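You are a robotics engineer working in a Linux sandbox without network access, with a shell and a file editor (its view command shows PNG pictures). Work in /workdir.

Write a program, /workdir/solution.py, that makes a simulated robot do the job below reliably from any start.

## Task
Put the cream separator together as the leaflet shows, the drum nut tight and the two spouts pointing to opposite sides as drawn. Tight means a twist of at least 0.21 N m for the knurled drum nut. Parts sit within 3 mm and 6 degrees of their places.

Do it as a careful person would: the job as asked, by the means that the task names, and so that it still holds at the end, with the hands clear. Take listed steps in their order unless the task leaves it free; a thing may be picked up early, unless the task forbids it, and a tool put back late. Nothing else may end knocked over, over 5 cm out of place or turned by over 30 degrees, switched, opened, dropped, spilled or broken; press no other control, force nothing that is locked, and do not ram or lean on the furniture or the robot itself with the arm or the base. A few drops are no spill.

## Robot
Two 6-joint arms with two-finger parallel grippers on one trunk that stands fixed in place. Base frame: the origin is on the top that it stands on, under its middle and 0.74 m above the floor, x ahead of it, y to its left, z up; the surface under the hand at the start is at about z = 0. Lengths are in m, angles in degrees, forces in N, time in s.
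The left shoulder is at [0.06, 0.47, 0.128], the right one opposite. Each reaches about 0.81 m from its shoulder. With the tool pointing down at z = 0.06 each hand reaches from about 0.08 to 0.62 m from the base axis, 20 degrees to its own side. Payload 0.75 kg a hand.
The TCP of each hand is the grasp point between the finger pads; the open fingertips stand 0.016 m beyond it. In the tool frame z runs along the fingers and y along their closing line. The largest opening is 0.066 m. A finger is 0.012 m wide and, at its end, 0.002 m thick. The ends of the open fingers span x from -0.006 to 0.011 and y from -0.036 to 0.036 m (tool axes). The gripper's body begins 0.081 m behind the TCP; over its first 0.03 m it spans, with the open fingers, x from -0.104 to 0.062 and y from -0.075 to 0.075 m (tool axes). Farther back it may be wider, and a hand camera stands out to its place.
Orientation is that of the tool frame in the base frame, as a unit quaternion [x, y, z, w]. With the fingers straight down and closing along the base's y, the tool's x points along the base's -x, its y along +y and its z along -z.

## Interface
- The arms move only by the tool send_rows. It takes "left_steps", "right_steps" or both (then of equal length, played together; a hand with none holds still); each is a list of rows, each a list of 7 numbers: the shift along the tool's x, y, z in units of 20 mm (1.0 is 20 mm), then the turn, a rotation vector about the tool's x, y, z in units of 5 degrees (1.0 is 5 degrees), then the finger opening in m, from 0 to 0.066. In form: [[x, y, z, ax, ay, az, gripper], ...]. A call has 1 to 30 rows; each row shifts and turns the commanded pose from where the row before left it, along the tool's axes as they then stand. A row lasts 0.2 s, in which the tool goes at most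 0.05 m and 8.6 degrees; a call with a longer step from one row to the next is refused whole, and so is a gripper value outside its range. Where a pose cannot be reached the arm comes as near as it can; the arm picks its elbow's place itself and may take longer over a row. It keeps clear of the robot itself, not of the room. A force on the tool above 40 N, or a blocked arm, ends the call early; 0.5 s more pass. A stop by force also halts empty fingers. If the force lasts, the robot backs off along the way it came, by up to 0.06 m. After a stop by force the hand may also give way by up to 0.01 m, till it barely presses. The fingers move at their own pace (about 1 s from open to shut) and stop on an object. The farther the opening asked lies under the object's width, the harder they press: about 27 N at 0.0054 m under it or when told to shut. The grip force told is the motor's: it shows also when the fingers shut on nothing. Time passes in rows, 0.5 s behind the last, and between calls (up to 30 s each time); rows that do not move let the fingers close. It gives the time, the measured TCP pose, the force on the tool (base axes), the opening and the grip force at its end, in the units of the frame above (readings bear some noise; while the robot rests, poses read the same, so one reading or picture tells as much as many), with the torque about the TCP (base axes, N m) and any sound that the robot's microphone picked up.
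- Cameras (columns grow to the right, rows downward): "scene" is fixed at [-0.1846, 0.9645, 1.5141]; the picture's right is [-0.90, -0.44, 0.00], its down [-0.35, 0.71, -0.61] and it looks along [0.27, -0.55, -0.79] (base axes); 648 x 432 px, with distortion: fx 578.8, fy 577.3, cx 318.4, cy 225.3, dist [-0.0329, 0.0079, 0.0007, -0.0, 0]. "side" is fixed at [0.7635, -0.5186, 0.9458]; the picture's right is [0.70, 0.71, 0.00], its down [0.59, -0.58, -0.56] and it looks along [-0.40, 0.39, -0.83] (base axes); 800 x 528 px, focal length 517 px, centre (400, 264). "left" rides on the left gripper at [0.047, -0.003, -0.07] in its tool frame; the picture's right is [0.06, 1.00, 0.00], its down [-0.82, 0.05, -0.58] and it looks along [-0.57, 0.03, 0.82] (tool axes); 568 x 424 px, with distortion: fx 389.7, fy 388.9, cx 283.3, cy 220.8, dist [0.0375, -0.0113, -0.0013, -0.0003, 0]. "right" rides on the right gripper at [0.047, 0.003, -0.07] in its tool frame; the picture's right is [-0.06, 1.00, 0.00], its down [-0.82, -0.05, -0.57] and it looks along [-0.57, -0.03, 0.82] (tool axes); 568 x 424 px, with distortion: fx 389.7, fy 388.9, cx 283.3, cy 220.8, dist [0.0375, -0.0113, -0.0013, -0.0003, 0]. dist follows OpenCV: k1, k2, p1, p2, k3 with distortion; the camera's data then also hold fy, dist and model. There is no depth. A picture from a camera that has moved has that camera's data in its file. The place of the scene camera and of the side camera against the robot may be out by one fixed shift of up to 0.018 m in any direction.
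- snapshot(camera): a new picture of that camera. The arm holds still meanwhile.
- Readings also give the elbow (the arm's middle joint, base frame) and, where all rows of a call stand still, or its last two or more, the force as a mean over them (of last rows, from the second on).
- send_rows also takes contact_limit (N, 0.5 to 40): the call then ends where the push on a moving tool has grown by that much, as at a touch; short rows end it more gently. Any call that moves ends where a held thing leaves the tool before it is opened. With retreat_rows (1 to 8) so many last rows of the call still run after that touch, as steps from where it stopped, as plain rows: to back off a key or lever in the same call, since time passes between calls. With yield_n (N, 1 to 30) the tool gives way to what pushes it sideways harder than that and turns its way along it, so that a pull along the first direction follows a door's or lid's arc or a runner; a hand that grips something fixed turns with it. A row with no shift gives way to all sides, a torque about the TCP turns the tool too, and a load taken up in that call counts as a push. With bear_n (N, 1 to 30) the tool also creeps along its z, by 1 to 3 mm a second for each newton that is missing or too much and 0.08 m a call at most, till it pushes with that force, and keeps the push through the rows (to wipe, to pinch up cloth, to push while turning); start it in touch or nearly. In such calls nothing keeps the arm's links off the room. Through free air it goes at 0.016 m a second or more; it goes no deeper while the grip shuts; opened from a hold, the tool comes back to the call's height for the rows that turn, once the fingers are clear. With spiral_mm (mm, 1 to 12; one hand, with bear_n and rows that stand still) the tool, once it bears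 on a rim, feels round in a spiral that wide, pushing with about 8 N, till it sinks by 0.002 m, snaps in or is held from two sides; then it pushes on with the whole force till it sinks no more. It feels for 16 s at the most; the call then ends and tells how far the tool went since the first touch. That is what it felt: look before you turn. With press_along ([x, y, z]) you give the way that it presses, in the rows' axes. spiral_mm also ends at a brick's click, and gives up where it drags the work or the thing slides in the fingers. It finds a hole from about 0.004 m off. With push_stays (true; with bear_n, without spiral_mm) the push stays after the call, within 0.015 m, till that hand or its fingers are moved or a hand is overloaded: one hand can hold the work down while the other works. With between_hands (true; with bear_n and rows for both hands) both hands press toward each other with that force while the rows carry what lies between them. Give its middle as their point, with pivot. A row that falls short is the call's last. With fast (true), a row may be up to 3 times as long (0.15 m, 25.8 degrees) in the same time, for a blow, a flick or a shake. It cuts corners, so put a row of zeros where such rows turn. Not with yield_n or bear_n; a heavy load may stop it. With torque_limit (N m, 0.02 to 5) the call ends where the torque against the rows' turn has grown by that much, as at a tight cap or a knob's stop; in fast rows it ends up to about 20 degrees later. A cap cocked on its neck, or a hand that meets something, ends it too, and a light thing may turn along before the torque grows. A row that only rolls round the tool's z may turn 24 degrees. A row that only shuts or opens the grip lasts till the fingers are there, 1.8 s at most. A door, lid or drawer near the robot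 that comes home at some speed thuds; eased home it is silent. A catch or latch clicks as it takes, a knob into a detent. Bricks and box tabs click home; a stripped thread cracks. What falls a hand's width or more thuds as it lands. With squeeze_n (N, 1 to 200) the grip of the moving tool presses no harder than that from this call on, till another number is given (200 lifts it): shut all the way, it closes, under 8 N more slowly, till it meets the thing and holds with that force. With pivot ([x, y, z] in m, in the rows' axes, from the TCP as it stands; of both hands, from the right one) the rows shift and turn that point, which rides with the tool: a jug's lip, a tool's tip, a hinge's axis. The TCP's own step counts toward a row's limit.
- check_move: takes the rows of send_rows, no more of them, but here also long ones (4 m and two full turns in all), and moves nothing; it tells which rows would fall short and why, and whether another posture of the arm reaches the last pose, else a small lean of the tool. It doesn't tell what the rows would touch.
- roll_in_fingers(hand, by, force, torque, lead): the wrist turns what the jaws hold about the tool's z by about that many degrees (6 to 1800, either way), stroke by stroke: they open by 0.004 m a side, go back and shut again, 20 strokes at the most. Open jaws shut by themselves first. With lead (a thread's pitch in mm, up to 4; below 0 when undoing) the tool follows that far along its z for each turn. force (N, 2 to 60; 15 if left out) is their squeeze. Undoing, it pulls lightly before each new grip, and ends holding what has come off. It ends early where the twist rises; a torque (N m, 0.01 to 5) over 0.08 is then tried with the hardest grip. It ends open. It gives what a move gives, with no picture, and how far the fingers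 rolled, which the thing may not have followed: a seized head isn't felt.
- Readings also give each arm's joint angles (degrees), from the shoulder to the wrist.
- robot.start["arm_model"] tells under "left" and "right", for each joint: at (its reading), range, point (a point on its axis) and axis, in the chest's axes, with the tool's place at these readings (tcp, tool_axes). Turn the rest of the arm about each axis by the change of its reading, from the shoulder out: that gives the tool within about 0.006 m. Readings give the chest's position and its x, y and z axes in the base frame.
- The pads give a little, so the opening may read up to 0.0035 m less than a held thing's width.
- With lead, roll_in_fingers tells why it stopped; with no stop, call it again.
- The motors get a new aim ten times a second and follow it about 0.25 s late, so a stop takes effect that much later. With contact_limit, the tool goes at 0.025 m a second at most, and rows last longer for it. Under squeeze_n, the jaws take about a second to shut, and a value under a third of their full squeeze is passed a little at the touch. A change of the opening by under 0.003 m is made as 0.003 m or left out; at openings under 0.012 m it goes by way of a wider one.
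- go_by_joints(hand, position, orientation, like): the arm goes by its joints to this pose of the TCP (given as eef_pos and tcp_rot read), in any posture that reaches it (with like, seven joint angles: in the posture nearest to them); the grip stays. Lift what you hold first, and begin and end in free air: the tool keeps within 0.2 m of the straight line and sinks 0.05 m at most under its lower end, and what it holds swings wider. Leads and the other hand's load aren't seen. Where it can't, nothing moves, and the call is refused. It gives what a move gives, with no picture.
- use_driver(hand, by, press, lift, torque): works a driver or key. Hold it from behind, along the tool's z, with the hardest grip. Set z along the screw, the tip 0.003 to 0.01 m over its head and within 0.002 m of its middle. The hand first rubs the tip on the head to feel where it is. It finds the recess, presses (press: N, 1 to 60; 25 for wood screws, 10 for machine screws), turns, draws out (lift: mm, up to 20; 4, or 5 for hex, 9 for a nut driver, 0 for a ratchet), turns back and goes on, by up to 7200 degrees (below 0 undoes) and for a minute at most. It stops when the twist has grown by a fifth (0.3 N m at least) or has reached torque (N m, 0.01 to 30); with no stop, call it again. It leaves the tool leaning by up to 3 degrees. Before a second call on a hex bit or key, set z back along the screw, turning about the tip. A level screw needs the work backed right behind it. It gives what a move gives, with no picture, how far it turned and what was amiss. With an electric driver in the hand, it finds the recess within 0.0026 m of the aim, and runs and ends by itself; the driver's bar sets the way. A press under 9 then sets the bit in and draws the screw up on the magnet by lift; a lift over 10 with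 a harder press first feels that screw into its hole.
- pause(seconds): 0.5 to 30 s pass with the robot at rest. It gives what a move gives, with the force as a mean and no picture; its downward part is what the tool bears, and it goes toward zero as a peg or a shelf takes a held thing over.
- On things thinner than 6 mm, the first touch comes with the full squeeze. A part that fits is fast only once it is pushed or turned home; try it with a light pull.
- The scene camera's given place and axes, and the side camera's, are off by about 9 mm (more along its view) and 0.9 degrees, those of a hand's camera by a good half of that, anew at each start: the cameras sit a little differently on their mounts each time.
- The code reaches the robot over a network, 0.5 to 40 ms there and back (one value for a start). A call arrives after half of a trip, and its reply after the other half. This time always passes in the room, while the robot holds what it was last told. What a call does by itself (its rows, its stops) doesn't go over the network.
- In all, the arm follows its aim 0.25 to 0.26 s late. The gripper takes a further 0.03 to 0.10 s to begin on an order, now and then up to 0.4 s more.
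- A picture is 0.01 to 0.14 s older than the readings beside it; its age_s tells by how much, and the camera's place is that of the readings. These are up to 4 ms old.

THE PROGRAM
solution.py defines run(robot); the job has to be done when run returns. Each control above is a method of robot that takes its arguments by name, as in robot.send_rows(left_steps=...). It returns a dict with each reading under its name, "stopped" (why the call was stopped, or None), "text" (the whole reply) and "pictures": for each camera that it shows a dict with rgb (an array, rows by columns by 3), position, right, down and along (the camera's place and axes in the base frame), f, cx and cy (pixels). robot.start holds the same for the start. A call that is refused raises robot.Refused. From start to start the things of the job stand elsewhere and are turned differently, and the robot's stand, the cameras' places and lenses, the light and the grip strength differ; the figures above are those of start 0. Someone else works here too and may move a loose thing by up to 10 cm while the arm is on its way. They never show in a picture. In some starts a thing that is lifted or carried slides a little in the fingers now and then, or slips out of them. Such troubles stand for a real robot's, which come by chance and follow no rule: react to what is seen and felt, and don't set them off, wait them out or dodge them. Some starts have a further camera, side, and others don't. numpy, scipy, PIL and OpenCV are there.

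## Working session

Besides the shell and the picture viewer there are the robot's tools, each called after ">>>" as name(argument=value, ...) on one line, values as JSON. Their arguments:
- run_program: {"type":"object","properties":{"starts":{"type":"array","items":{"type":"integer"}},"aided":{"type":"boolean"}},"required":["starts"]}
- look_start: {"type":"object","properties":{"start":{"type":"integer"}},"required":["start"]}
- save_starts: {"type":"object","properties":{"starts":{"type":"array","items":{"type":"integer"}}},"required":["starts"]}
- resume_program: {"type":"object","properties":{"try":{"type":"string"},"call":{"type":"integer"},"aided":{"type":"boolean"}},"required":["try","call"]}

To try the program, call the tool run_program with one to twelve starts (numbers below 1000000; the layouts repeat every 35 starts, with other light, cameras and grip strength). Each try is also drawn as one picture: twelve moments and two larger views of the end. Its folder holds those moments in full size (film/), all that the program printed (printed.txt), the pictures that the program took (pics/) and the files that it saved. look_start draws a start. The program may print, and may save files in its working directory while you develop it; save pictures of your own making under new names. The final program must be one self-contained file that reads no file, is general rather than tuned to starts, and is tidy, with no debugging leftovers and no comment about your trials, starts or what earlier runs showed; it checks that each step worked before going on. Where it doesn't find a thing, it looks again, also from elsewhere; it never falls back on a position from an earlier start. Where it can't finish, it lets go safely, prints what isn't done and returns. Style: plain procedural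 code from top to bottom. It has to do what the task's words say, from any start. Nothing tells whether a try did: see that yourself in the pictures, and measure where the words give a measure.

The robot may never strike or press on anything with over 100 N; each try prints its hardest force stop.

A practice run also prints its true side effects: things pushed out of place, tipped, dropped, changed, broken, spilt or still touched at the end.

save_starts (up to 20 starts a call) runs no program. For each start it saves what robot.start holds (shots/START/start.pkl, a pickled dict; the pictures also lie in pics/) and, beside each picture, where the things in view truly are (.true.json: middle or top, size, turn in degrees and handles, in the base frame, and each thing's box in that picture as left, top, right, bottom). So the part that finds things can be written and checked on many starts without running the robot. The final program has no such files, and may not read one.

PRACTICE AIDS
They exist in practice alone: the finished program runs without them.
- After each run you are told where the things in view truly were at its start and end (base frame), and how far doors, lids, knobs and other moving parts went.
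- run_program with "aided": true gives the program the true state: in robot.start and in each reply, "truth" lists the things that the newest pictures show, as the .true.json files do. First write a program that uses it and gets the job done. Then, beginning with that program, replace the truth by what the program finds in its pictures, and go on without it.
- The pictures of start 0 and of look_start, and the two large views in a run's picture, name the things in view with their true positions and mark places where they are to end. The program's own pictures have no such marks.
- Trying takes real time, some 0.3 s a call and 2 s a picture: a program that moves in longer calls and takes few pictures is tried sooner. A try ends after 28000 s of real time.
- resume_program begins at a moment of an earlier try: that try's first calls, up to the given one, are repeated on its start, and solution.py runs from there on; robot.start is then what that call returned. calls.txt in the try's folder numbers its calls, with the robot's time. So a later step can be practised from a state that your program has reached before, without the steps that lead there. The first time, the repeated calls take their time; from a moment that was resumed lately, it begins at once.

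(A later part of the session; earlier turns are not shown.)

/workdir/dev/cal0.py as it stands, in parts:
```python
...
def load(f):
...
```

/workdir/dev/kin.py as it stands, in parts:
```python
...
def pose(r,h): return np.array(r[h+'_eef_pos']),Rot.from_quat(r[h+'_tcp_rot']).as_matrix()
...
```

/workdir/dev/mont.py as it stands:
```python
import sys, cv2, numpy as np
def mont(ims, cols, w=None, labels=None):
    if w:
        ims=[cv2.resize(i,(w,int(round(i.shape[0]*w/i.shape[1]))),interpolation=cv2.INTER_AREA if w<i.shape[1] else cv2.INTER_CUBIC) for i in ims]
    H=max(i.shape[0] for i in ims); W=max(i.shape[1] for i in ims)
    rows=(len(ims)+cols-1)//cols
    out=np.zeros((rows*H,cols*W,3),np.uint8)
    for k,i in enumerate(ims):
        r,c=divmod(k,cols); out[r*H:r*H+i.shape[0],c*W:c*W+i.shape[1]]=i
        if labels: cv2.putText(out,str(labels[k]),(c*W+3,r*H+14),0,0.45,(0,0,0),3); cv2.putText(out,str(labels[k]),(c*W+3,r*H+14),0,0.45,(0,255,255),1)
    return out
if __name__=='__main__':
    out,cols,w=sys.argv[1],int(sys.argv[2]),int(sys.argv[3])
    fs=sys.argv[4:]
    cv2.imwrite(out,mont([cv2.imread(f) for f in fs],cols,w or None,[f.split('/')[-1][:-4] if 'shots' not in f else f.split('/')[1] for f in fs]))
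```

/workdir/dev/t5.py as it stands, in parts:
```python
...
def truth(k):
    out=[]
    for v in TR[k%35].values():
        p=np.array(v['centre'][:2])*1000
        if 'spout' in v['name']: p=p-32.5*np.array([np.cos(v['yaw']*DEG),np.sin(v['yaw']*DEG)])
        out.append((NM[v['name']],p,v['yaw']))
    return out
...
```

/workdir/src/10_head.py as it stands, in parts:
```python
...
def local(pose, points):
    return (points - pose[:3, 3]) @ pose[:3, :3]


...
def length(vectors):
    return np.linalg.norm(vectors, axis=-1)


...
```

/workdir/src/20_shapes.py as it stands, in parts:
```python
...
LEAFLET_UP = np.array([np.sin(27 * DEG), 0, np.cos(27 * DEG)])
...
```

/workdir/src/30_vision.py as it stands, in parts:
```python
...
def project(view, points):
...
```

```bash
cd /workdir; cat src/60_finding.py; cat dev/harness.py dev/logs.py dev/t5.py
```

```text
# ---------------------------------------------------------------------------------------------
# Finding things

TABLE = np.array([[-40.0, -680.0], [760.0, 600.0]])           # where a thing can be reached at all
LOOSE_FIT = spread(8.0, 4 * DEG)


def make_thing(name, pose, state="standing"):
    return Record(name=name, shape=SHAPES[name], pose=pose, state=state, hits=0.0, misses=0, yaw=None)


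def present(w, *but):
    return [thing for thing in w.things if thing.state in ("standing", "seated")
            and not any(thing is other for other in but)]


def convincing(view, form, fit, quality=0.55):
    return fit is not None and fit.quality > quality and colour_share(view, form, fit) > 0.55


def upright(pose, form):
    return frame([pose[0, 3], pose[1, 3], form.rest])


def locate(view, form, pose, reach, others=()):
    """Fits a shape that is within reach of this pose."""
    tilts = grid(*[span(min(reach / 6, 6), 3) * DEG] * 2, [0])
    while True:
        shifts = sight_shifts(view, pose, reach, reach)
        pose, _ = best_pose(view, form, [moved(pose, spin=tilt) for tilt in tilts], shifts, others)
        if reach < 12:
            return fit_pose(view, form, pose, others, LOOSE_FIT, (2.5, 2, 1.5, 1.5, 1, 1))
        reach /= 3


def sight_base(view):
    """Fits the base to the largest red patch of a view, which need not be calibrated yet."""
    form = SHAPES["base"]
    red = cv2.morphologyEx((colour_maps(view)["red"] & (view.covered == 0)).astype(np.uint8),
                           cv2.MORPH_CLOSE, np.ones((15, 15)))
    count, _, stats, centres = cv2.connectedComponentsWithStats(red)
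    if count < 2 or stats[1:, 4].max() < 5000:
        return None
    centre = pixels_on_level(view, centres[1:][[stats[1:, 4].argmax()]], form.height / 2)[0]
    fit = locate(view, form, frame(centre * [1, 1, 0]), 40)
    return fit if convincing(view, form, fit) and fit.share > 0.7 else None


def sight_known(w, view):
    """Measures the things that the view should show, and counts for each whether it does."""
    found = []
    for thing in present(w):
        others = present(w, thing)
        if thing.state != "standing" or length(thing.pose[:3, 3] - view.pose[:3, 3]) > 560:
            continue
        points, _, share = visible_edges(view, thing.shape, thing.pose, others)
        if share < 0.45 or any(s.thing is thing for s in view.sightings):
            continue
        reach = doubt(w, view, thing)
        fit = locate(view, thing.shape, thing.pose, reach, others)
        if convincing(view, thing.shape, fit) and length(upright(fit.pose, thing.shape)[:3, 3]
                                                         - thing.pose[:3, 3]) < 4 + 2 * reach:
            add_sighting(view, thing, fit)
            thing.hits, thing.misses = thing.hits + fit.quality * fit.share, 0
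            found.append(thing)
        elif share > 0.8:
            thing.misses += 1
    return found


def candidates(view, form, free, count):
    """The places where a standing shape lies best on the view's edges."""
    middle, eye, found = form.rest + form.height / 2, view.pose[:3, 3], []
    wanted = colour_maps(view)[form.colour] & (direction_maps(view).max(0) > 70) & free
    for pixel in grid(np.arange(36, view.size[0], 71), np.arange(36, view.size[1], 71)):
        centre = pixels_on_level(view, pixel[None], middle)[0]
        far = length(centre - eye)
        margin = 36 + form.radius * view.focal[0] / far * 0.7
        (left, top), (right, bottom) = np.maximum(pixel - margin, 0).astype(int), (pixel + margin).astype(int)
        if far > 600 or wanted[top:bottom, left:right].sum() < 25:
            continue
        origin = centre - Z * form.height / 2
        points, tangents = outline(form, eye - origin, 5 * far / view.focal[0])
        pick = np.linspace(0, len(points) - 1, 70).astype(int)
        points = points[pick] + origin
        normals = unit(project(view, points + 0.1 * tangents[pick]) - project(view, points))[:, ::-1] * [1, -1]
        shifts = pixels_on_level(view, pixel + grid(span(36, 2), span(36, 2)), middle) - centre
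        scores = edge_scores(view, points, normals, shifts)
        for _ in range(2):
            best = scores.argmax()
            found.append((scores[best], origin + shifts[best]))
            scores[length(shifts - shifts[best]) < form.radius] = 0
    places = []
    for score, place in sorted(found, key=lambda entry: -entry[0]):
        if (score > 0.2 and (place[:2] > TABLE[0]).all() and (place[:2] < TABLE[1]).all()
                and all(length(place - other) > form.radius for other in places)):
            places.append(place)
    return places[:count]


def overlap(first, second):
    apart = length(first.pose[:2, 3] - second.pose[:2, 3])
    return apart < 0.8 * (first.shape.radius + second.shape.radius)


def sight_new(w, view, names):
    """Looks for things of these kinds in a calibrated view and adds them to the known ones."""
    free = (view.covered == 0).astype(np.uint8)
    for sighting in view.sightings:
        points = visible_edges(view, sighting.thing.shape, sighting.thing.pose)[0]
        if len(points):
            hull = cv2.convexHull(project(view, points).astype(np.int32))
            cv2.polylines(cv2.fillConvexPoly(free, hull, 0), [hull], True, 0, 9)
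    known, found = present(w), []
    for name in names:
        form = SHAPES[name]
        for place in candidates(view, form, free > 0, 12 if name == "disc" else 3):
            thing = make_thing(name, frame(place))
            if any(overlap(thing, s.thing) and s.thing.hits > 1.5 for s in view.sightings):
                continue
            others = [other for other in known if not overlap(thing, other)]
            fit = locate(view, form, thing.pose, 5, others)
            if (convincing(view, form, fit, 0.6) and fit.share > 0.55 and lean_of(fit.pose) < 7 * DEG
                    and abs(fit.pose[2, 3] - form.rest) < 12):
                thing.pose, thing.hits = upright(fit.pose, form), fit.quality * fit.share
                found.append((fit.quality * np.sqrt(fit.share) * len(fit.pixels) ** 0.15, thing, fit))
    added = []
    for _, thing, fit in sorted(found, key=lambda entry: -entry[0]):
        rivals = [other for other in present(w) if overlap(thing, other)]
        if all(other.misses and other.hits < 1.5 for other in rivals):
            for other in rivals:
                other.state = "gone"
            w.things.append(thing)
            add_sighting(view, thing, fit)
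            added.append(thing)
    return added


def mark_scores(w, views, thing, poses):
    """How well the thing's marks lie on edges of these views at each of these poses."""
    edges = np.array(MARKS[thing.name], float)
    counts = np.clip(length(edges[:, 1] - edges[:, 0]) / 6, 1, 14).astype(int)
    points = np.vstack([start + (end - start) * ((np.arange(count) + 0.5) / count)[:, None]
                        for (start, end), count in zip(edges, counts)])
    tangents = np.repeat(unit(edges[:, 1] - edges[:, 0]), counts, axis=0)
    poses = np.array(poses)
    points = np.einsum("pij,nj->pni", poses[:, :3, :3], points) + poses[:, None, :3, 3]
    tangents = np.einsum("pij,nj->pni", poses[:, :3, :3], tangents)
    total, count = np.zeros(len(poses)), np.zeros(len(poses))
    for view in views:
        pixels = project(view, points)
        shown = in_sight(view, pixels) & (local(view.pose, points)[..., 2] > 10)
        if len(poses) < 1000:
            shown[shown] = unhidden(points[shown], view.pose[:3, 3], present(w))
        along = project(view, points[shown] + 0.1 * tangents[shown]) - pixels[shown]
        layers = np.round(np.arctan2(-along[:, 0], along[:, 1]) * 12 / np.pi).astype(int) % 12
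        column, row = (pixels[shown] + 0.5).astype(int).T
        scores = np.zeros(shown.shape)
        scores[shown] = direction_maps(view)[layers, row, column] / 255
        total, count = total + scores.sum(1), count + shown.sum(1)
    return total / (count + 0.7 * points.shape[1])


def find_yaw(w, thing, views):
    """Measures how a thing is turned about its axis. Tells whether its marks were seen clearly."""
    yaws = span(180, 1) * DEG
    scores = mark_scores(w, views, thing, [frame(thing.pose[:3, 3], turn(yaw * Z)) for yaw in yaws])
    best = yaws[scores.argmax()]
    near = np.abs(wrap(yaws - best)) < 3.5 * DEG
    if scores.max() > 0.1 and scores.max() > 2 * np.median(scores):
        thing.yaw = best + np.average(wrap(yaws - best)[near], weights=scores[near] ** 3)
        return True
    return False


def find_leaflet(w, views):
    """Finds the leaflet's stand from its foot and side edges."""
    leaflet = Record(name="leaflet")

    def best(places, count):
        poses = [frame([x, y, 0], turn(yaw * DEG * Z)) for x, y, yaw in places]
        return places[np.argsort(-mark_scores(w, views, leaflet, poses))[:count]]

    places = grid(np.arange(480, 760, 2), [0], span(24, 1))
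    lines = best(places, 12)
    places = np.vstack([line + grid([0], span(200, 2), [0]) @ turn(line[2] * DEG * Z).T for line in lines])
    x, y, yaw = best(places, 1)[0]
    return frame([x, y, 0], turn(yaw * DEG * Z))


# ===== practice harness (not part of the final program) =====
import pickle as _pickle, time as _time, traceback as _tb, os as _os
np.set_printoptions(precision=2, suppress=True, linewidth=200)
class _Logged:
    def __init__(s, robot, n=0):
        s._r = robot; s.start = robot.start; s.Refused = robot.Refused; s.n = n; s.t = robot.start.get('t', 0)
        s.log = [dict(n=n, name='start', args={}, r=s._strip(robot.start))]
    def _strip(s, r):
        r = dict(r); r['pictures'] = {k: {a: b for a, b in v.items() if a != 'rgb'} for k, v in (r.get('pictures') or {}).items()}; return r
    def __getattr__(s, name):
        f = getattr(s._r, name)
        def call(**k):
            s.n += 1
            try: r = f(**k)
            except Exception as e:
                s.log.append(dict(n=s.n, name=name, args=k, r=None, err=str(e))); raise
            s.t = r.get('t', s.t); s.log.append(dict(n=s.n, name=name, args=k, r=s._strip(r))); return r
        return call
    def save(s): _pickle.dump(s.log, open('log.pkl', 'wb'))
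_run = run
def run(robot):
    robot = _Logged(robot)
    try: _run(robot)
    except Exception: print(_tb.format_exc()[-900:])
    finally: robot.save(); print('calls', robot.n, 't', robot.t, 'cpu', round(_time.process_time()))
import sys; sys.path.insert(0,'/workdir'); sys.path.insert(0,'/workdir/dev')
import glob,pickle
exec(''.join(open(f).read() for f in sorted(glob.glob('/workdir/src/*.py'))))
np.set_printoptions(precision=2,suppress=True,linewidth=220)
def trace(f):
    L=pickle.load(open(f+'/log.pkl','rb')); cmd={}; out=[]
    for l in L:
        a=l['args']
        if l['r'] is None: continue
        if l['name']=='go_by_joints':
            h=a['hand']; cmd[h]=frame(np.array(a['position'])*1000,Rotation.from_quat(a['orientation']).as_matrix()); out.append(dict(n=l['n'],h=h,aims=[unchain(h,cmd[h])],q=read_joints(l['r'],h),r=l['r'],args=a))
        if l['name']=='send_rows':
            for h in HANDS:
                if h+'_steps' in a:
                    aims=[]
                    for r in a[h+'_steps']:
                        cmd[h]=cmd.get(h,read_pose(L[0]['r'],h))@frame(np.array(r[:3])*20,turn(np.array(r[3:6])*5*DEG)); aims.append(unchain(h,cmd[h]))
                    out.append(dict(n=l['n'],h=h,aims=aims,q=read_joints(l['r'],h),r=l['r'],args=a))
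    return out
import json,os,time
from mont import mont
def picture(f):
    j=json.load(open(f[:-4]+'.json')); j['rgb']=cv2.imread(f)[:,:,::-1].copy(); return j
def draw(view,fits=(),scale=1,mask=True):
    im=cv2.resize(view.rgb[:,:,::-1],None,fx=scale,fy=scale,interpolation=cv2.INTER_CUBIC)
    if mask:
        cs,_=cv2.findContours(view.covered,cv2.RETR_LIST,cv2.CHAIN_APPROX_NONE); cv2.polylines(im,[(c*scale).astype(np.int32) for c in cs],True,(255,0,255))
    for f in fits:
        px,label=f[0],f[1]; col=f[2] if len(f)>2 else (0,255,0)
        for p in px:
            u=((p+.5)*scale).astype(int)
            if 0<=u[0]<im.shape[1] and 0<=u[1]<im.shape[0]: im[u[1],u[0]]=col
        if len(px) and label: u=tuple((px.mean(0)*scale).astype(int).tolist()); cv2.putText(im,label,(u[0]-30,u[1]),0,.45,(0,0,0),3); cv2.putText(im,label,(u[0]-30,u[1]),0,.45,(0,255,255),1)
    return im
from logs import *
TR=pickle.load(open('dev/truth.pkl','rb'))
NM={'drum bottom':'bottom','drum seal':'seal','milk distributor':'distributor','cone disc':'disc','brass top disc':'top disc','drum hood':'hood','skim milk spout':'skim spout','cream spout':'cream spout','float chamber':'chamber'}
def truth(k):
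    out=[]
    for v in TR[k%35].values():
        p=np.array(v['centre'][:2])*1000
        if 'spout' in v['name']: p=p-32.5*np.array([np.cos(v['yaw']*DEG),np.sin(v['yaw']*DEG)])
        out.append((NM[v['name']],p,v['yaw']))
    return out
def replay(f,verbose=True):
    L=pickle.load(open(f+'/log.pkl','rb')); w=Record(arms={h:make_arm(h) for h in HANDS},things=[],views=[])
    for h in HANDS: find_mount(w.arms[h],picture(f'{f}/pics/000_{h}.png'),L[0]['r'])
    V=[]; F=iter([p for p in sorted(glob.glob(f+'/pics/*.png')) if '/000_' not in p])
    for l in L:
        if 't' in l['r']: r=l['r']
        if l['name']=='snapshot':
            h=l['args']['camera']; v=hand_view(w.arms[h],picture(next(F))); v.n=l['n']; v.qr=read_joints(r,h); V.append(v)
            if os.environ.get('QR'): v.q=v.qr
    first=[v for v in V if abs(v.told[0,3]-410)<260 and v.n in(19,22,84,86,89,24,25,27,87,88,90,91,92,93)]
    first=[v for v in V if length(pixels_on_level(v,v.centre[None],40)[0][:2]-[410,-10])<90]
    base=None; t0=time.process_time()
    for v in first+[v for v in V if not any(v is u for u in first)]:
        v.pose=camera_pose(v)[0]; w.views.append(v)
        if any(v is u for u in first):
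            fit=sight_base(v)
            if verbose: print(v.n,v.arm.hand,'base',None if fit is None else (round(fit.quality,2),fit.pose[:3,3],round(lean_of(fit.pose)/DEG,1)))
            if fit:
                if base is None: base=make_thing('base',upright(fit.pose,SHAPES['base'])); base.hits=5; w.things.append(base)
                add_sighting(v,base,fit); calibrate(w,3)
            if v is not first[-1]: continue
            todo=first
        else: todo=[v]
        for v in todo:
            k=sight_known(w,v); calibrate(w)
            a=sight_new(w,v,[n for n in SHAPES if n!='base' and sum(t.name==n and t.hits>1.5 for t in present(w))<(8 if n=='disc' else 1)]); calibrate(w)
            if verbose: print(v.n,'doubt %.1f'%doubt(w,v,base),[t.name for t in k],'NEW',[(t.name,round(t.hits,2)) for t in a],'%.1fs'%(time.process_time()-t0))
    return w
if __name__=='__main__':
  for k in map(int,sys.argv[1:]):
    w=replay(f'runs/008_start{k}',len(sys.argv)==2); T=truth(k); used=set()
    o=[]
    for t in present(w):
        d=[(length(p-t.pose[:2,3]),i) for i,(n,p,y) in enumerate(T) if n==t.name]
        e=t.pose[:2,3]-T[min(d)[1]][1] if d else ''
        if d and min(d)[0]<10: used.add(min(d)[1])
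        o.append(f'{t.name} {t.pose[:2,3].round()} h{t.hits:.1f} m{t.misses} {e}')
    print(' | '.join(o)); print('missing',[T[i][:2] for i in range(len(T)) if i not in used])
    for a in w.arms.values(): print(a.errors/np.where(ERROR_SIZES<.1,DEG,1))
    print('play',np.std([v.play for v in w.views if v.sightings],0)/DEG,'trust',np.percentile([s.trust for v in w.views for s in v.sightings],[5,25,50,75]))
    cv2.imwrite('dev/v/a.png',mont([draw(v,[(project(v,visible_edges(v,s.thing.shape,s.thing.pose)[0]),s.thing.name+' %.1f'%s.trust) for s in v.sightings],1,False) for v in w.views],5,380))
    for v in w.views: v.directions=None
    pickle.dump(w,open(f'dev/w{k}.pkl','wb'))
```

View /workdir/start0/pics/000_scene.png

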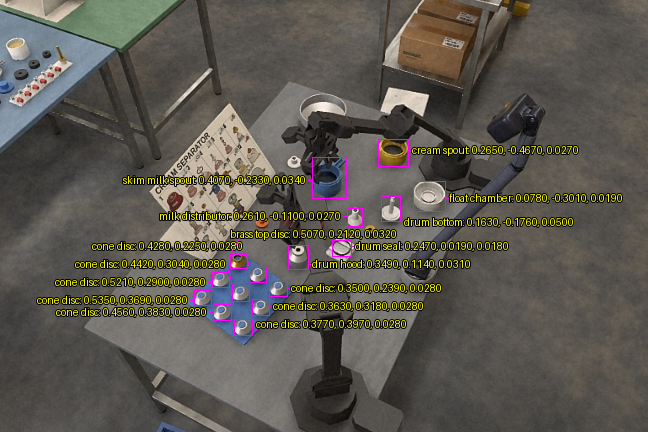

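View /workdir/start0/pics/000_side.png

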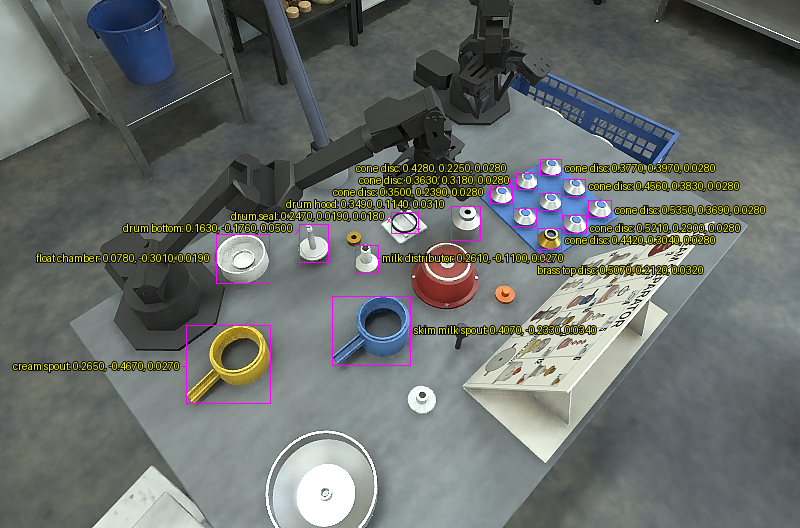

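```bash
cd /workdir; ls dev/v | head -80; ls runs; cat dev/t6.py dev/exp3.py dev/exp5.py dev/leaf.py
```

```text
0.png
1.png
2.png
3.png
a.png
b.png
002_start1
004_start0
005_start0
006_start0
006_start105
006_start35
006_start70
007_start0
007_start1
007_start2
008_start0
008_start13
008_start16
008_start18
008_start25
008_start30
009_start1
010_start0
from logs import *
from t5 import truth
ims=[]
W={k:pickle.load(open(f'dev/w{k}.pkl','rb')) for k in (13,16,18,25,30)}
for k,w in W.items():
    for t in w.things: t.shape=SHAPES[t.name]
    o=[]
    for t in present(w):
        if t.name in MARKS:
            V=[v for v in w.views if any(s.thing is t for s in v.sightings)]; t0=time.time()
            yaws=span(180,1)*DEG; sc=mark_scores(w,V,t,[frame(t.pose[:3,3],turn(y*Z)) for y in yaws]); ok=find_yaw(w,t,V)
            o.append(f"{t.name} {ok} {(t.yaw or 0)/DEG:.1f} {[y for n,p,y in truth(k) if n==t.name]} top {sc.max():.2f} med {np.median(sc):.2f} second {sc[abs(wrap(yaws-yaws[sc.argmax()]))>.3].max():.2f} {time.time()-t0:.1f}s")
    t0=time.time(); w.leaflet=find_leaflet(w,w.views); print(k,o,w.leaflet[:3,3]-w.things[0].pose[:3,3],yaw_of(w.leaflet)/DEG,time.time()-t0)
# tune marks
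def total(name,edges):
    MARKS[name]=edges; s=0
    for w in W.values():
        for t in present(w):
            if t.name==name and t.yaw is not None: s+=mark_scores(w,[v for v in w.views if any(q.thing is t and length(q.pose[:3,3])<420 for q in v.sightings)],t,[frame(t.pose[:3,3],turn((t.yaw+d*DEG)*Z)) for d in(-1,-.5,0,.5,1)]).max()
    return s/5
def tune(name,f,x,steps):
    x=np.array(x,float); b=total(name,f(x)); b0=b
    for sc in(4,2,1,1):
        for i in range(len(x)):
            for d in(1,-1):
                while True:
                    y=x.copy(); y[i]+=d*sc*steps[i]; s=total(name,f(y))
                    if s<=b: break
                    x,b=y,s
    print(name,x,b0,b)
rz=lambda z:62.3-9*(z-8)/57
tune('base',lambda x:mirrored(arc(x[0],x[1],0,360,(x[2],x[2]))+arc(x[0],x[1],0,360,(-x[2],x[2]))+arc(rz(x[3]),x[3],x[5],180)+arc(rz(x[4]),x[4],x[5],180)+[[(rz(z)*np.cos(x[5]*DEG),rz(z)*np.sin(x[5]*DEG),z) for z in x[3:5]]]),[3.6,10.5,47.3,23,39,152],[.2,.5,.2,1,1,1])
for n,a,b in(('skim spout',50,41),('cream spout',35,26)): tune(n,lambda x:mirrored([[(53,y,x[0]),(115,y,x[1])] for y in x[2:]]),[a,b,6.3,9],[1,1,.2,.2])
tune('seal',lambda x:mirrored([[(-33,y,16),(33,y,16)] for y in x[:2]]+polyline((-x[2],0,x[4]),(-x[2],x[3],x[4]),(x[2],x[3],x[4]),(x[2],0,x[4]))),[14.5,21.5,34,38,5],[.4]*5)

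SURVEY = {"left": [(5, 260, 250, -10), (-5, 440, 240, 0), (-30, 470, 230, 0), (-52, 480, 220, 0), (-75, 440, 230, -8), (-80, 270, 240, -15), (-40, 260, 250, -15)],
          "right": [(-35, 260, 250, -10), (-15, 440, 240, 0), (10, 470, 240, 0), (32, 480, 230, 0), (52, 480, 220, 0), (75, 440, 230, -8), (85, 210, 230, -22), (48, 260, 250, -15), (10, 260, 250, -15)]}
def polar(arm, az, r, z, tilt, yaw=0):
    return frame(SHOULDER[arm.hand] * [1, 1, 0] + turn(az * DEG * Z) @ [r, 0, z], pointing((az + yaw) * DEG, tilt * DEG))
def run(robot):
    w = Record(robot=robot, arms={h: make_arm(h) for h in HANDS})
    take_reading(w, robot.start)
    def swing(arm, pose):
        q = joints_for(arm, pose)
        if q is None: print('unreachable', pose[:3, 3]); return False
        s = drive(w, arm, joint_path(arm, arm.read + arm.offsets, q))
        if s: print('stopped', s)
        return True
    for arm in w.arms.values():
        aim_at(w, arm, moved(read_pose(robot.start, arm.hand), 10 * Z))
    for h in ('right', 'left'):
        arm = w.arms[h]; az = arm.read[0] / DEG
        swing(arm, polar(arm, az, 260, 260, 0)); swing(arm, polar(arm, 0, 260, 260, 0))
    for h in HANDS:
        arm = w.arms[h]; s = -1 if h == 'left' else 1
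        for i, v in enumerate(SURVEY[h]):
            if swing(arm, polar(arm, *v)): robot.snapshot(camera=h)
            if abs(v[0]) == 52:
                for yaw, tilt, d in ((50, 5, 250), (-50, 5, 250), (0, 22, 230)):
                    R = pointing((52 * s + yaw) * DEG, tilt * DEG)
                    c = np.array([410, -10, 40]) - d * R @ unit(np.array([-0.42, 0, 0.9]))
                    if swing(arm, frame(c - R @ [47, 0, -70], R)): robot.snapshot(camera=h)
                pose = frame([410, -10, 200], pointing(52 * s * DEG, 25 * DEG)); swing(arm, pose)
                for d in ([0, 0, -10], [1, -1, -3], [0, 0, -4], [0, 0, -15], [-1, 0.5, 0], [0, 0, -4], [0, 0, 12], [0, 0, -10]):
                    pose = moved(pose, d); out = []
                    for k in range(4):
                        glide(w, arm, pose, 5.0); now = tool_pose(arm)
                        out.append(np.r_[now[:3, 3] - pose[:3, 3], length(turn_between(pose, now)) / DEG])
                    open('settle.txt', 'a').write(f'{h} {d} ' + ' '.join(map(str, out)) + '\n')
        swing(arm, polar(arm, 0, 260, 260, 0))
    if abs(robot.start['left_eef_pos'][0] - 0.2916) < 0.001:
        L, Rr = w.arms['left'], w.arms['right']; L.opening = 30
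        swing(L, frame([285, 86, 220], pointing(-60 * DEG, 0))); swing(L, frame([285, 86, 150], pointing(-22 * DEG, 0)))
        swing(Rr, polar(Rr, 68, 380, 230, 45)); robot.snapshot(camera='right')
        swing(L, frame([285, 86, 150], pointing(68 * DEG, 0))); robot.snapshot(camera='right')

def run(robot):
    w = Record(robot=robot, arms={h: make_arm(h) for h in HANDS}); take_reading(w, robot.start)
    L, R = w.arms['left'], w.arms['right']
    aim_at(w, L, frame([300, 300, 250], pointing(-35 * DEG, 0))); aim_at(w, R, frame([400, -300, 250], pointing(27 * DEG, 0)))
    def go(l, r, n=1):
        f = lambda v: [(np.array(v) / [20, 20, 20, 5, 5, 5]).tolist() + [.066]] * n
        robot.send_rows(left_steps=f(l), right_steps=f(r))
    e = np.eye(6)
    for k, big, a, b in ((5, 1.5, .04, .07), (1, 4, .15, .25), (3, 1.5, .04, .07)):
        go(e[k] * big, e[k] * big, 3)
        for i in range(26): go(e[k] * a, e[k] * b)
    aim_at(w, L, frame([230, 260, 60], pointing(-50 * DEG, 0)))
    def s(rows, **kw):
        r = robot.send_rows(left_steps=[[0, 0, d / 20, 0, 0, 0, .03] for d in rows], **kw)
        print(rows[:1], len(rows), kw, r['t'], r['left_eef_pos'], r['left_force'], r['stopped'], r['text'].split('\nt:')[0][:300])
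    s([4] * 5); s([3] * 25, contact_limit=4); s([0, 0]); s([0.5]); s([-5] * 8); s([4] * 4)
    s([4] * 4); s([0] * 12, bear_n=4); s([0, 0]); s([-5] * 8); s([4] * 4); s([4] * 10); s([0, 0]); s([-5] * 8)
import sys; sys.path.insert(0,'dev')
from cal0 import *
from mont import mont
G,OBJ,PROF=pickle.load(open('dev/geo.pkl','rb')); S=load('runs/006_start0/log.pkl')
def rect(i,o,u,v,n=(600,420)):
    a,b=np.meshgrid(np.arange(n[0]),np.arange(n[1])[::-1]); P=(np.array(o)+a[...,None]*np.array(u)+b[...,None]*np.array(v))/1000
    d=(P-G[i]['C'])@G[i]['Q']; uv=proj(S[i]['pic'],d).astype(np.float32); uv[d[...,2]<.05]=-9; return cv2.remap(S[i]['pic']['rgb'][:,:,::-1],uv,None,cv2.INTER_LINEAR)
I=[1,22,21,27,30,37]
if len(sys.argv)==1: ims=[rect(i,[450,300,2],[0,-1,0],[1,0,0],(600,300)) for i in I]
else:
    x0,yaw,lean=map(float,sys.argv[1:]); R=rz(rad(yaw)); ims=[rect(i,np.array([x0,0,2])+R@[0,300,0]-20*R@[np.sin(rad(lean)),0,np.cos(rad(lean))],R@[0,-1,0],R@[np.sin(rad(lean)),0,np.cos(rad(lean))],(600,360)) for i in I]
cv2.imwrite('dev/v/b.png',mont(ims,3,None,I))
```

```bash
cd /workdir; python dev/leaf.py 598 0 27 && python -c "
import cv2; a=cv2.imread('dev/v/b.png'); print(a.shape)"; ls runs/006_start0/pics | wc -l; ls runs/008_start0/pics | wc -l; cat dev/mont.py
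```

```text
(720, 1800, 3)
94
8
import sys, cv2, numpy as np
def mont(ims, cols, w=None, labels=None):
    if w:
        ims=[cv2.resize(i,(w,int(round(i.shape[0]*w/i.shape[1]))),interpolation=cv2.INTER_AREA if w<i.shape[1] else cv2.INTER_CUBIC) for i in ims]
    H=max(i.shape[0] for i in ims); W=max(i.shape[1] for i in ims)
    rows=(len(ims)+cols-1)//cols
    out=np.zeros((rows*H,cols*W,3),np.uint8)
    for k,i in enumerate(ims):
        r,c=divmod(k,cols); out[r*H:r*H+i.shape[0],c*W:c*W+i.shape[1]]=i
        if labels: cv2.putText(out,str(labels[k]),(c*W+3,r*H+14),0,0.45,(0,0,0),3); cv2.putText(out,str(labels[k]),(c*W+3,r*H+14),0,0.45,(0,255,255),1)
    return out
if __name__=='__main__':
    out,cols,w=sys.argv[1],int(sys.argv[2]),int(sys.argv[3])
    fs=sys.argv[4:]
    cv2.imwrite(out,mont([cv2.imread(f) for f in fs],cols,w or None,[f.split('/')[-1][:-4] if 'shots' not in f else f.split('/')[1] for f in fs]))
```

View /workdir/dev/v/b.png

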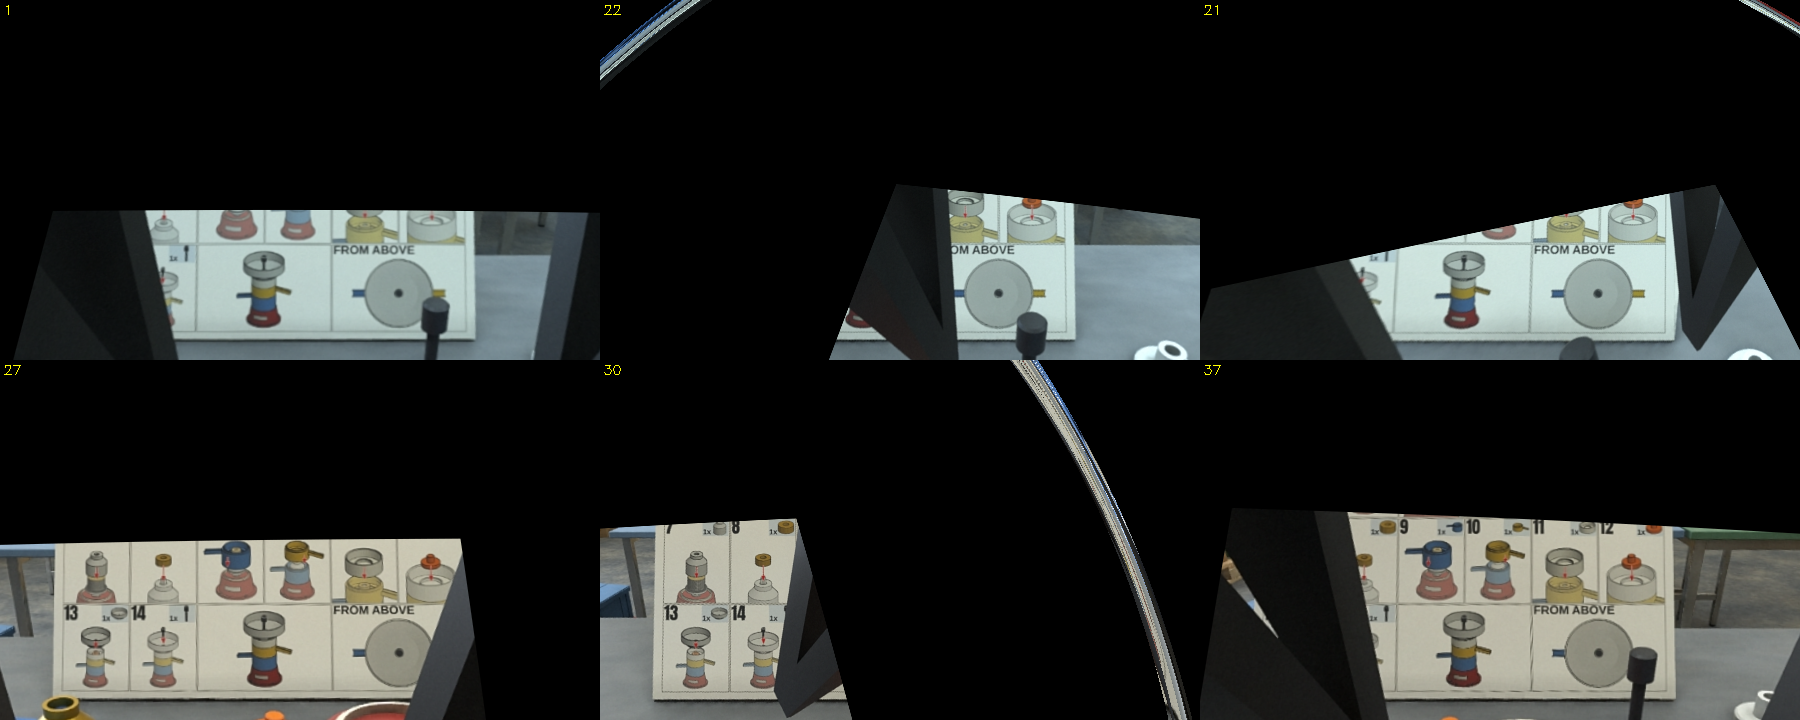

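```bash
cd /workdir; cat > dev/t7.py <<'EOF'
from logs import *
W={k:pickle.load(open(f'dev/w{k}.pkl','rb')) for k in (13,16,18,25,30)}
def rect(v,o,u,vv,n):
    a,b=np.meshgrid(np.arange(n[0]),np.arange(n[1])[::-1]); P=(np.array(o)+a[...,None]*np.array(u)+b[...,None]*np.array(vv))
    uv=project(v,P).astype(np.float32); uv[local(v.pose,P)[...,2]<50]=-9
    im=cv2.remap(v.rgb[:,:,::-1]*(v.covered==0)[...,None].astype(np.uint8),uv,None,cv2.INTER_LINEAR); return im
ims=[];ims2=[]
for k,w in W.items():
    b=w.things[0].pose[:3,3]
    R=[rect(v,[b[0]+189,b[1]+350,2]-20*LEAFLET_UP,[0,-1,0],LEAFLET_UP,(650,260)) for v in w.views]
    o=np.argsort([-(r.sum(2)>0).sum() for r in R])
    im=np.zeros_like(R[0])
    for i in o[:6][::-1]:
        m=cv2.erode((R[i].min(2)>0).astype(np.uint8),np.ones((5,5)))>0; im[m]=R[i][m]
    for y in range(-300,351,50): cv2.putText(im,str(y),(350-y-8,255),0,.35,(0,255,255),1); cv2.line(im,(350-y,235),(350-y,245),(0,255,255))
    ims.append(im); print(k,b)
    s=[t for t in w.things if t.name=='seal']
    if s:
        s=s[0]; V=sorted([v for v in w.views if any(q.thing is s for q in v.sightings)],key=lambda v:length(v.pose[:3,3]-s.pose[:3,3]))
        for v in V[:2]: ims2.append(rect(v,s.pose[:3,3]*[1,1,0]+[-60,60,16],[0,-1/3,0],[1/3,0,0],(360,360)))
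cv2.imwrite('dev/v/a.png',mont(ims,2,None,list(W))); cv2.imwrite('dev/v/b.png',mont(ims2,5,300))
EOF
python dev/t7.py
```

```text
13 [406.61 -72.07   0.  ]
16 [411.26 -71.89   0.  ]
18 [410.23 -73.16   0.  ]
25 [407.58  30.3    0.  ]
30 [409.43 -69.03   0.  ]
```

View /workdir/dev/v/a.png

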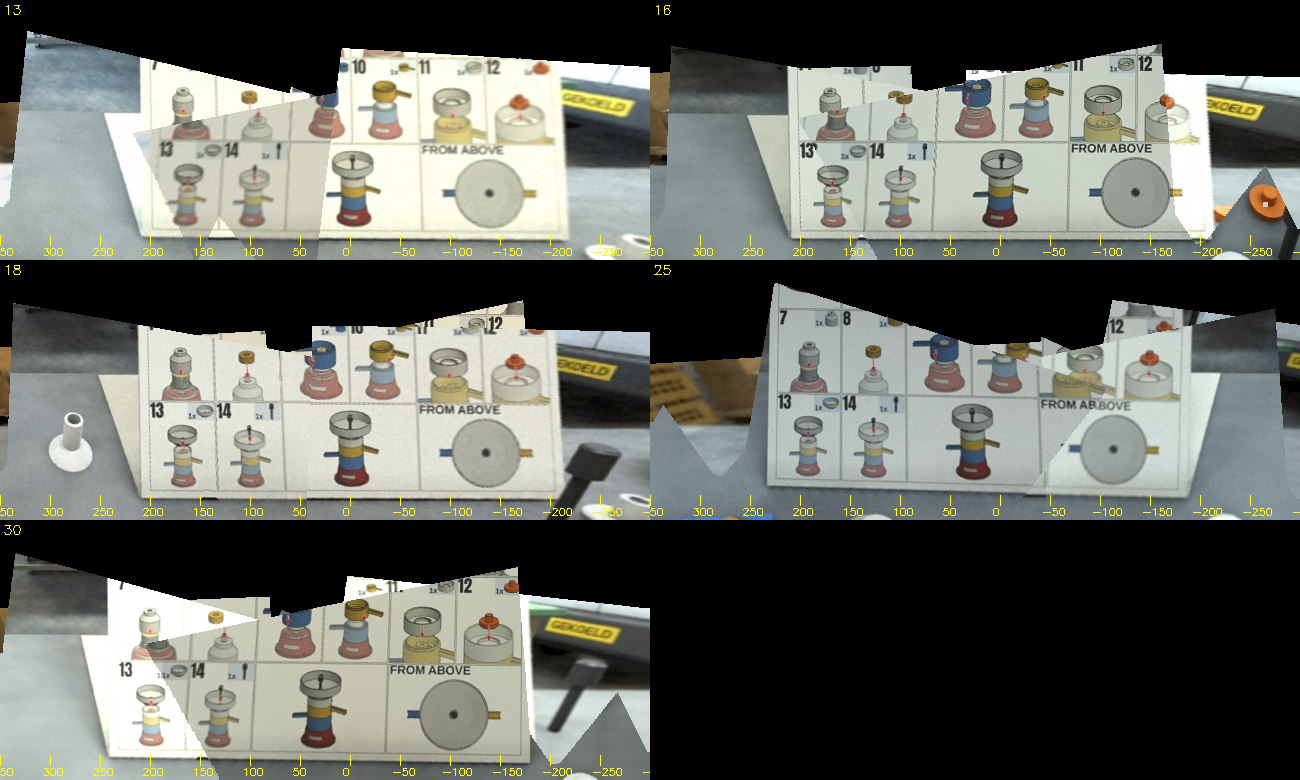

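View /workdir/dev/v/b.png

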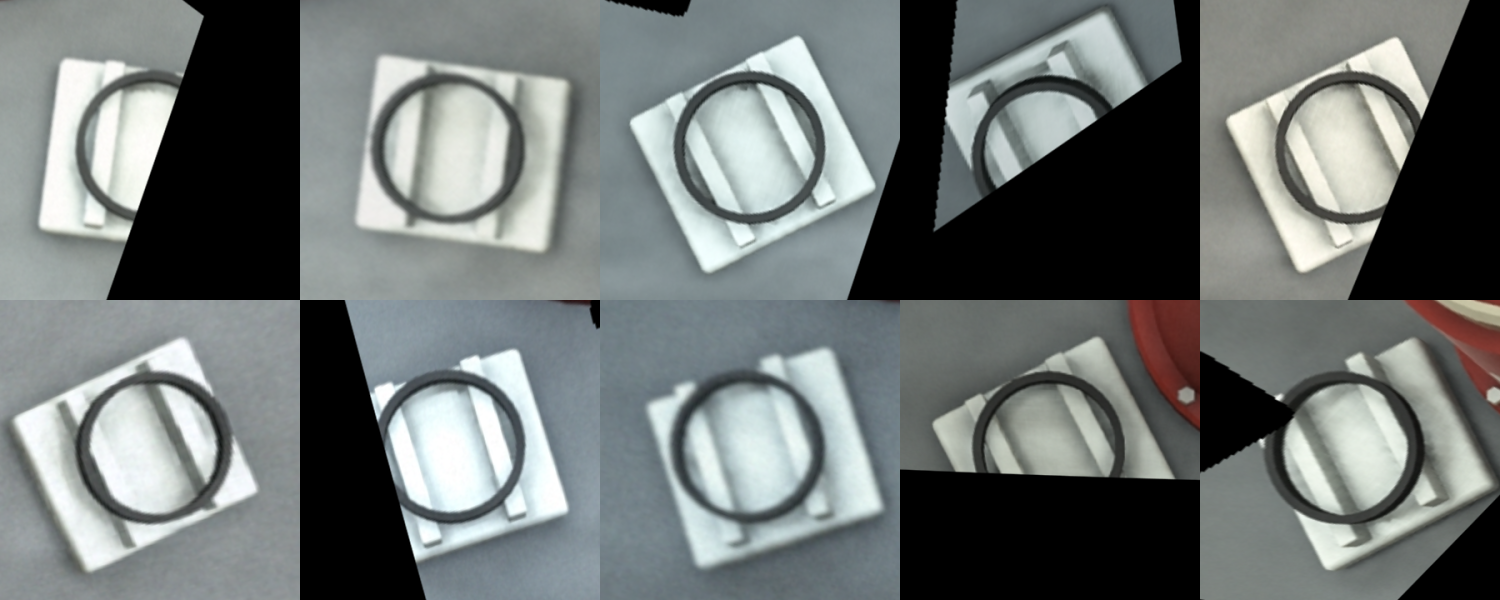

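```bash
cd /workdir; cat dev/exp4.py; cut -c1-420 runs/010_start0/printed.txt; python - <<'EOF'
import pickle,collections
T=pickle.load(open('dev/truth.pkl','rb'))
print(collections.Counter(sum(v['name']=='cone disc' for v in T[k].values()) for k in range(35)))
print(list(T[0].values())[:2])
EOF
```

```text
def run(robot):
    w = Record(robot=robot, arms={h: make_arm(h) for h in HANDS}); take_reading(w, robot.start)
    L, R = w.arms['left'], w.arms['right']
    aim_at(w, L, frame([330, 250, 250], pointing(-35 * DEG, 10 * DEG))); aim_at(w, R, frame([450, -250, 230], pointing(30 * DEG, 15 * DEG)))
    qc = {h: unchain(h, w.arms[h].command) for h in HANDS}
    def go(dq, n=1, still=0, **kw):
        st = {}
        for h in HANDS:
            a = w.arms[h]; st[h + '_steps'] = []
            for i in range(n):
                qc[h] = qc[h] + np.array(dq) * DEG; p = chain(h, qc[h])[0]; d = invert(a.command) @ p; a.command = p
                st[h + '_steps'].append(np.r_[d[:3, 3] / 20, Rotation.from_matrix(d[:3, :3]).as_rotvec() / 5 / DEG, .066].round(9).tolist())
            st[h + '_steps'] += [[0, 0, 0, 0, 0, 0, .066]] * still
        robot.send_rows(**st, **kw)
    u = np.array([1, 1, 1, 1, -1, 1.])
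    go(-u, 3); go(u * .5, 8)
    for i in range(8): go(0 * u)
    for i in range(3): robot.pause(seconds=1)
    for i in range(20): go(.03 * u)
    for i in range(12): go(.3 * u)
    for i in range(8): go(-.1 * u, 10)
    for i in range(10): go(-.3 * u, 1, contact_limit=35)
    for i in range(10): go(.4 * u, 1, 3)
    for i in range(12): go([0, (-1.5, 1.5)[i % 2], 0, 0, 0, 0], 1 if i < 6 else 2)
[4] 5 {} 64.4 [0.2304, 0.2599, 0.0403] [0.5, -0.8, 4.5] None t: 64.4
left_eef_pos: [0.2304, 0.2599, 0.0403]
left_tcp_rot: [0.422, 0.907, 0.0, -0.001]
left_force: [0.5, -0.8, 4.5]
left_moment: [0.19, 0.14, -0.03]
left_gripper_width: 0.03
left_grip_force: 0.1
left_joint angles: [50.9, -3.7, 0.0, 133.3, 0.1, 50.5, 1.0]
left_elbow: [0.0849, 0.4389, 0.4311]
right_
[3] 25 {'contact_limit': 4} 66.9 [0.2303, 0.2593, 0.0181] [-0.3, -1.0, 6.8] stopped in row 10 (left hand): the force on the tool changed by as much as was asked; the commanded pose now lies on the row's line, as far along as the tool got t: 66.9
left_eef_pos: [0.2303, 0.2593, 0.0181]
left_tcp_rot: [0.423, 0.906, -0.002, -0.001]
left_force: [-0.3, -1.0, 6.8]
left_moment: [0.13, 0.17, -0.04]
left_gripper_width: 0.0299
left_grip_force: 0.0
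left_joint angles: [50.9, -0.4, 0.0, 135.0, 0.3, 45.5, 0.6]
left_elbow: [0.0961, 0.4261, 0.4281]

[0] 2 {} 67.8 [0.2303, 0.2593, 0.0181] [0.2, -0.5, 5.7] None t: 67.8
left_eef_pos: [0.2303, 0.2593, 0.0181]
left_tcp_rot: [0.424, 0.906, -0.002, -0.001]
left_force: [0.2, -0.5, 5.7]
left_mean force: [-0.5, -0.43, 5.81]
left_moment: [0.1, 0.2, -0.07]
left_gripper_width: 0.0299
left_grip_force: 0.0
left_joint angles: [50.9, -0.4, 0.0, 135.0, 0.3, 45.5, 0.6]
lef
[0.5] 1 {} 68.5 [0.2304, 0.2593, 0.0181] [0.2, -0.6, 6.2] None t: 68.5
left_eef_pos: [0.2304, 0.2593, 0.0181]
left_tcp_rot: [0.424, 0.906, -0.002, -0.001]
left_force: [0.2, -0.6, 6.2]
left_moment: [0.12, 0.14, -0.07]
left_gripper_width: 0.03
left_grip_force: 0.0
left_joint angles: [50.9, -0.5, 0.0, 135.0, 0.3, 45.5, 0.5]
left_elbow: [0.0961, 0.4261, 0.4281]
rig
[-5] 8 {} 70.6 [0.2283, 0.2623, 0.0507] [-1.0, -0.1, -4.8] None t: 70.6
left_eef_pos: [0.2283, 0.2623, 0.0507]
left_tcp_rot: [0.423, 0.906, 0.002, -0.009]
left_force: [-1.0, -0.1, -4.8]
left_moment: [-0.17, -0.14, -0.03]
left_gripper_width: 0.03
left_grip_force: 0.2
left_joint angles: [50.8, -5.1, 0.0, 132.5, 0.3, 53.8, 0.6]
left_elbow: [0.0811, 0.445, 0.4318]
r
[4] 4 {} 71.9 [0.2322, 0.2576, 0.046] [1.0, -0.6, 4.7] None t: 71.9
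left_eef_pos: [0.2322, 0.2576, 0.046]
left_tcp_rot: [0.423, 0.906, -0.004, 0.003]
left_force: [1.0, -0.6, 4.7]
left_moment: [0.11, 0.21, 0.0]
left_gripper_width: 0.03
left_grip_force: 0.0
left_joint angles: [50.8, -4.4, 0.0, 132.7, 0.2, 51.2, 0.7]
left_elbow: [0.0831, 0.4421, 0.432]
right_ee
[4] 4 {} 73.2 [0.2322, 0.2574, 0.0302] [1.1, -0.3, 3.1] None t: 73.2
left_eef_pos: [0.2322, 0.2574, 0.0302]
left_tcp_rot: [0.423, 0.906, -0.004, 0.003]
left_force: [1.1, -0.3, 3.1]
left_moment: [0.14, 0.21, 0.04]
left_gripper_width: 0.03
left_grip_force: 0.0
left_joint angles: [50.9, -2.1, 0.0, 133.9, 0.2, 47.7, 0.7]
left_elbow: [0.0909, 0.4321, 0.4301]
right
[0] 12 {'bear_n': 4} 76.1 [0.2321, 0.2575, 0.0184] [0.0, -0.2, 7.8] None t: 76.1
left_eef_pos: [0.2321, 0.2575, 0.0184]
left_tcp_rot: [0.423, 0.906, -0.003, 0.004]
left_force: [0.0, -0.2, 7.8]
left_mean force: [0.32, -0.48, 6.76]
left_moment: [-0.19, 0.13, 0.0]
left_gripper_width: 0.0299
left_grip_force: 0.1
left_joint angles: [50.9, -0.3, 0.0, 134.9, 0.2, 45.0, 0.7]
lef
[0] 2 {} 77.0 [0.2321, 0.2575, 0.0185] [0.5, -0.9, 5.9] None t: 77.0
left_eef_pos: [0.2321, 0.2575, 0.0185]
left_tcp_rot: [0.423, 0.906, -0.003, 0.004]
left_force: [0.5, -0.9, 5.9]
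left_mean force: [0.15, -0.24, 7.06]
left_moment: [-0.17, 0.06, 0.0]
left_gripper_width: 0.0299
left_grip_force: 0.1
left_joint angles: [50.9, -0.3, 0.0, 134.9, 0.2, 45.0, 0.7]
lef
[-5] 8 {} 79.1 [0.2285, 0.2624, 0.0486] [0.4, 0.5, -5.2] None t: 79.1
left_eef_pos: [0.2285, 0.2624, 0.0486]
left_tcp_rot: [0.422, 0.907, 0.004, -0.011]
left_force: [0.4, 0.5, -5.2]
left_moment: [-0.18, -0.12, -0.03]
left_gripper_width: 0.03
left_grip_force: 0.1
left_joint angles: [50.9, -4.6, 0.0, 132.4, 0.1, 53.7, 0.9]
left_elbow: [0.0819, 0.443, 0.432]
righ
[4] 4 {} 80.4 [0.2321, 0.2577, 0.0435] [0.8, -0.6, 3.5] None t: 80.4
left_eef_pos: [0.2321, 0.2577, 0.0435]
left_tcp_rot: [0.422, 0.907, -0.003, 0.004]
left_force: [0.8, -0.6, 3.5]
left_moment: [0.17, 0.14, -0.02]
left_gripper_width: 0.03
left_grip_force: 0.1
left_joint angles: [50.9, -4.1, 0.0, 132.9, 0.1, 50.7, 0.9]
left_elbow: [0.0839, 0.4409, 0.4318]
righ
[4] 10 {} 82.8 [0.2322, 0.2569, 0.0182] [0.7, -0.6, 6.7] stopped in row 10 (left hand): the force on the tool passed its limit at 48 N (the readings are from after the stop); the commanded pose is now the measured one t: 82.8
left_eef_pos: [0.2322, 0.2569, 0.0182]
left_tcp_rot: [0.427, 0.904, -0.004, 0.005]
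left_force: [0.7, -0.6, 6.7]
left_moment: [0.03, 0.13, -0.08]
left_gripper_width: 0.0298
left_grip_force: 0.0
left_joint angles: [50.9, -0.3, 0.0, 134.9, 0.3, 44.8, 0.0]
left_elbow: [0.0958, 0.4253, 0.428]
rig
[0] 2 {} 83.8 [0.2323, 0.2569, 0.0183] [-0.9, 0.7, 3.5] None t: 83.8
left_eef_pos: [0.2323, 0.2569, 0.0183]
left_tcp_rot: [0.427, 0.904, -0.005, 0.004]
left_force: [-0.9, 0.7, 3.5]
left_mean force: [-0.15, 0.22, 4.41]
left_moment: [-0.01, 0.05, -0.05]
left_gripper_width: 0.0299
left_grip_force: 0.1
left_joint angles: [50.8, -0.4, 0.0, 134.9, 0.4, 44.8, 0.0]
l
[-5] 8 {} 85.9 [0.2296, 0.2607, 0.051] [0.8, 1.5, -5.0] None t: 85.9
left_eef_pos: [0.2296, 0.2607, 0.051]
left_tcp_rot: [0.426, 0.905, -0.001, -0.003]
left_force: [0.8, 1.5, -5.0]
left_moment: [-0.14, -0.18, -0.05]
left_gripper_width: 0.03
left_grip_force: 0.0
left_joint angles: [50.7, -5.3, 0.0, 132.5, 0.4, 53.2, 0.0]
left_elbow: [0.0799, 0.4449, 0.432]
rig
calls 98 t 85.9 cpu 0
Counter({8: 35})
[{'name': 'drum bottom', 'centre': [0.163, -0.176, 0.05], 'size': [0.064, 0.064, 0.1], 'yaw': 3.0, 'tilt': 0, 'foot_top_z': [0.0, 0.1]}, {'name': 'drum seal', 'centre': [0.247, 0.019, 0.018], 'size': [0.06, 0.06, 0.004], 'yaw': -97.0, 'tilt': 0, 'foot_top_z': [0.016, 0.02]}]
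```

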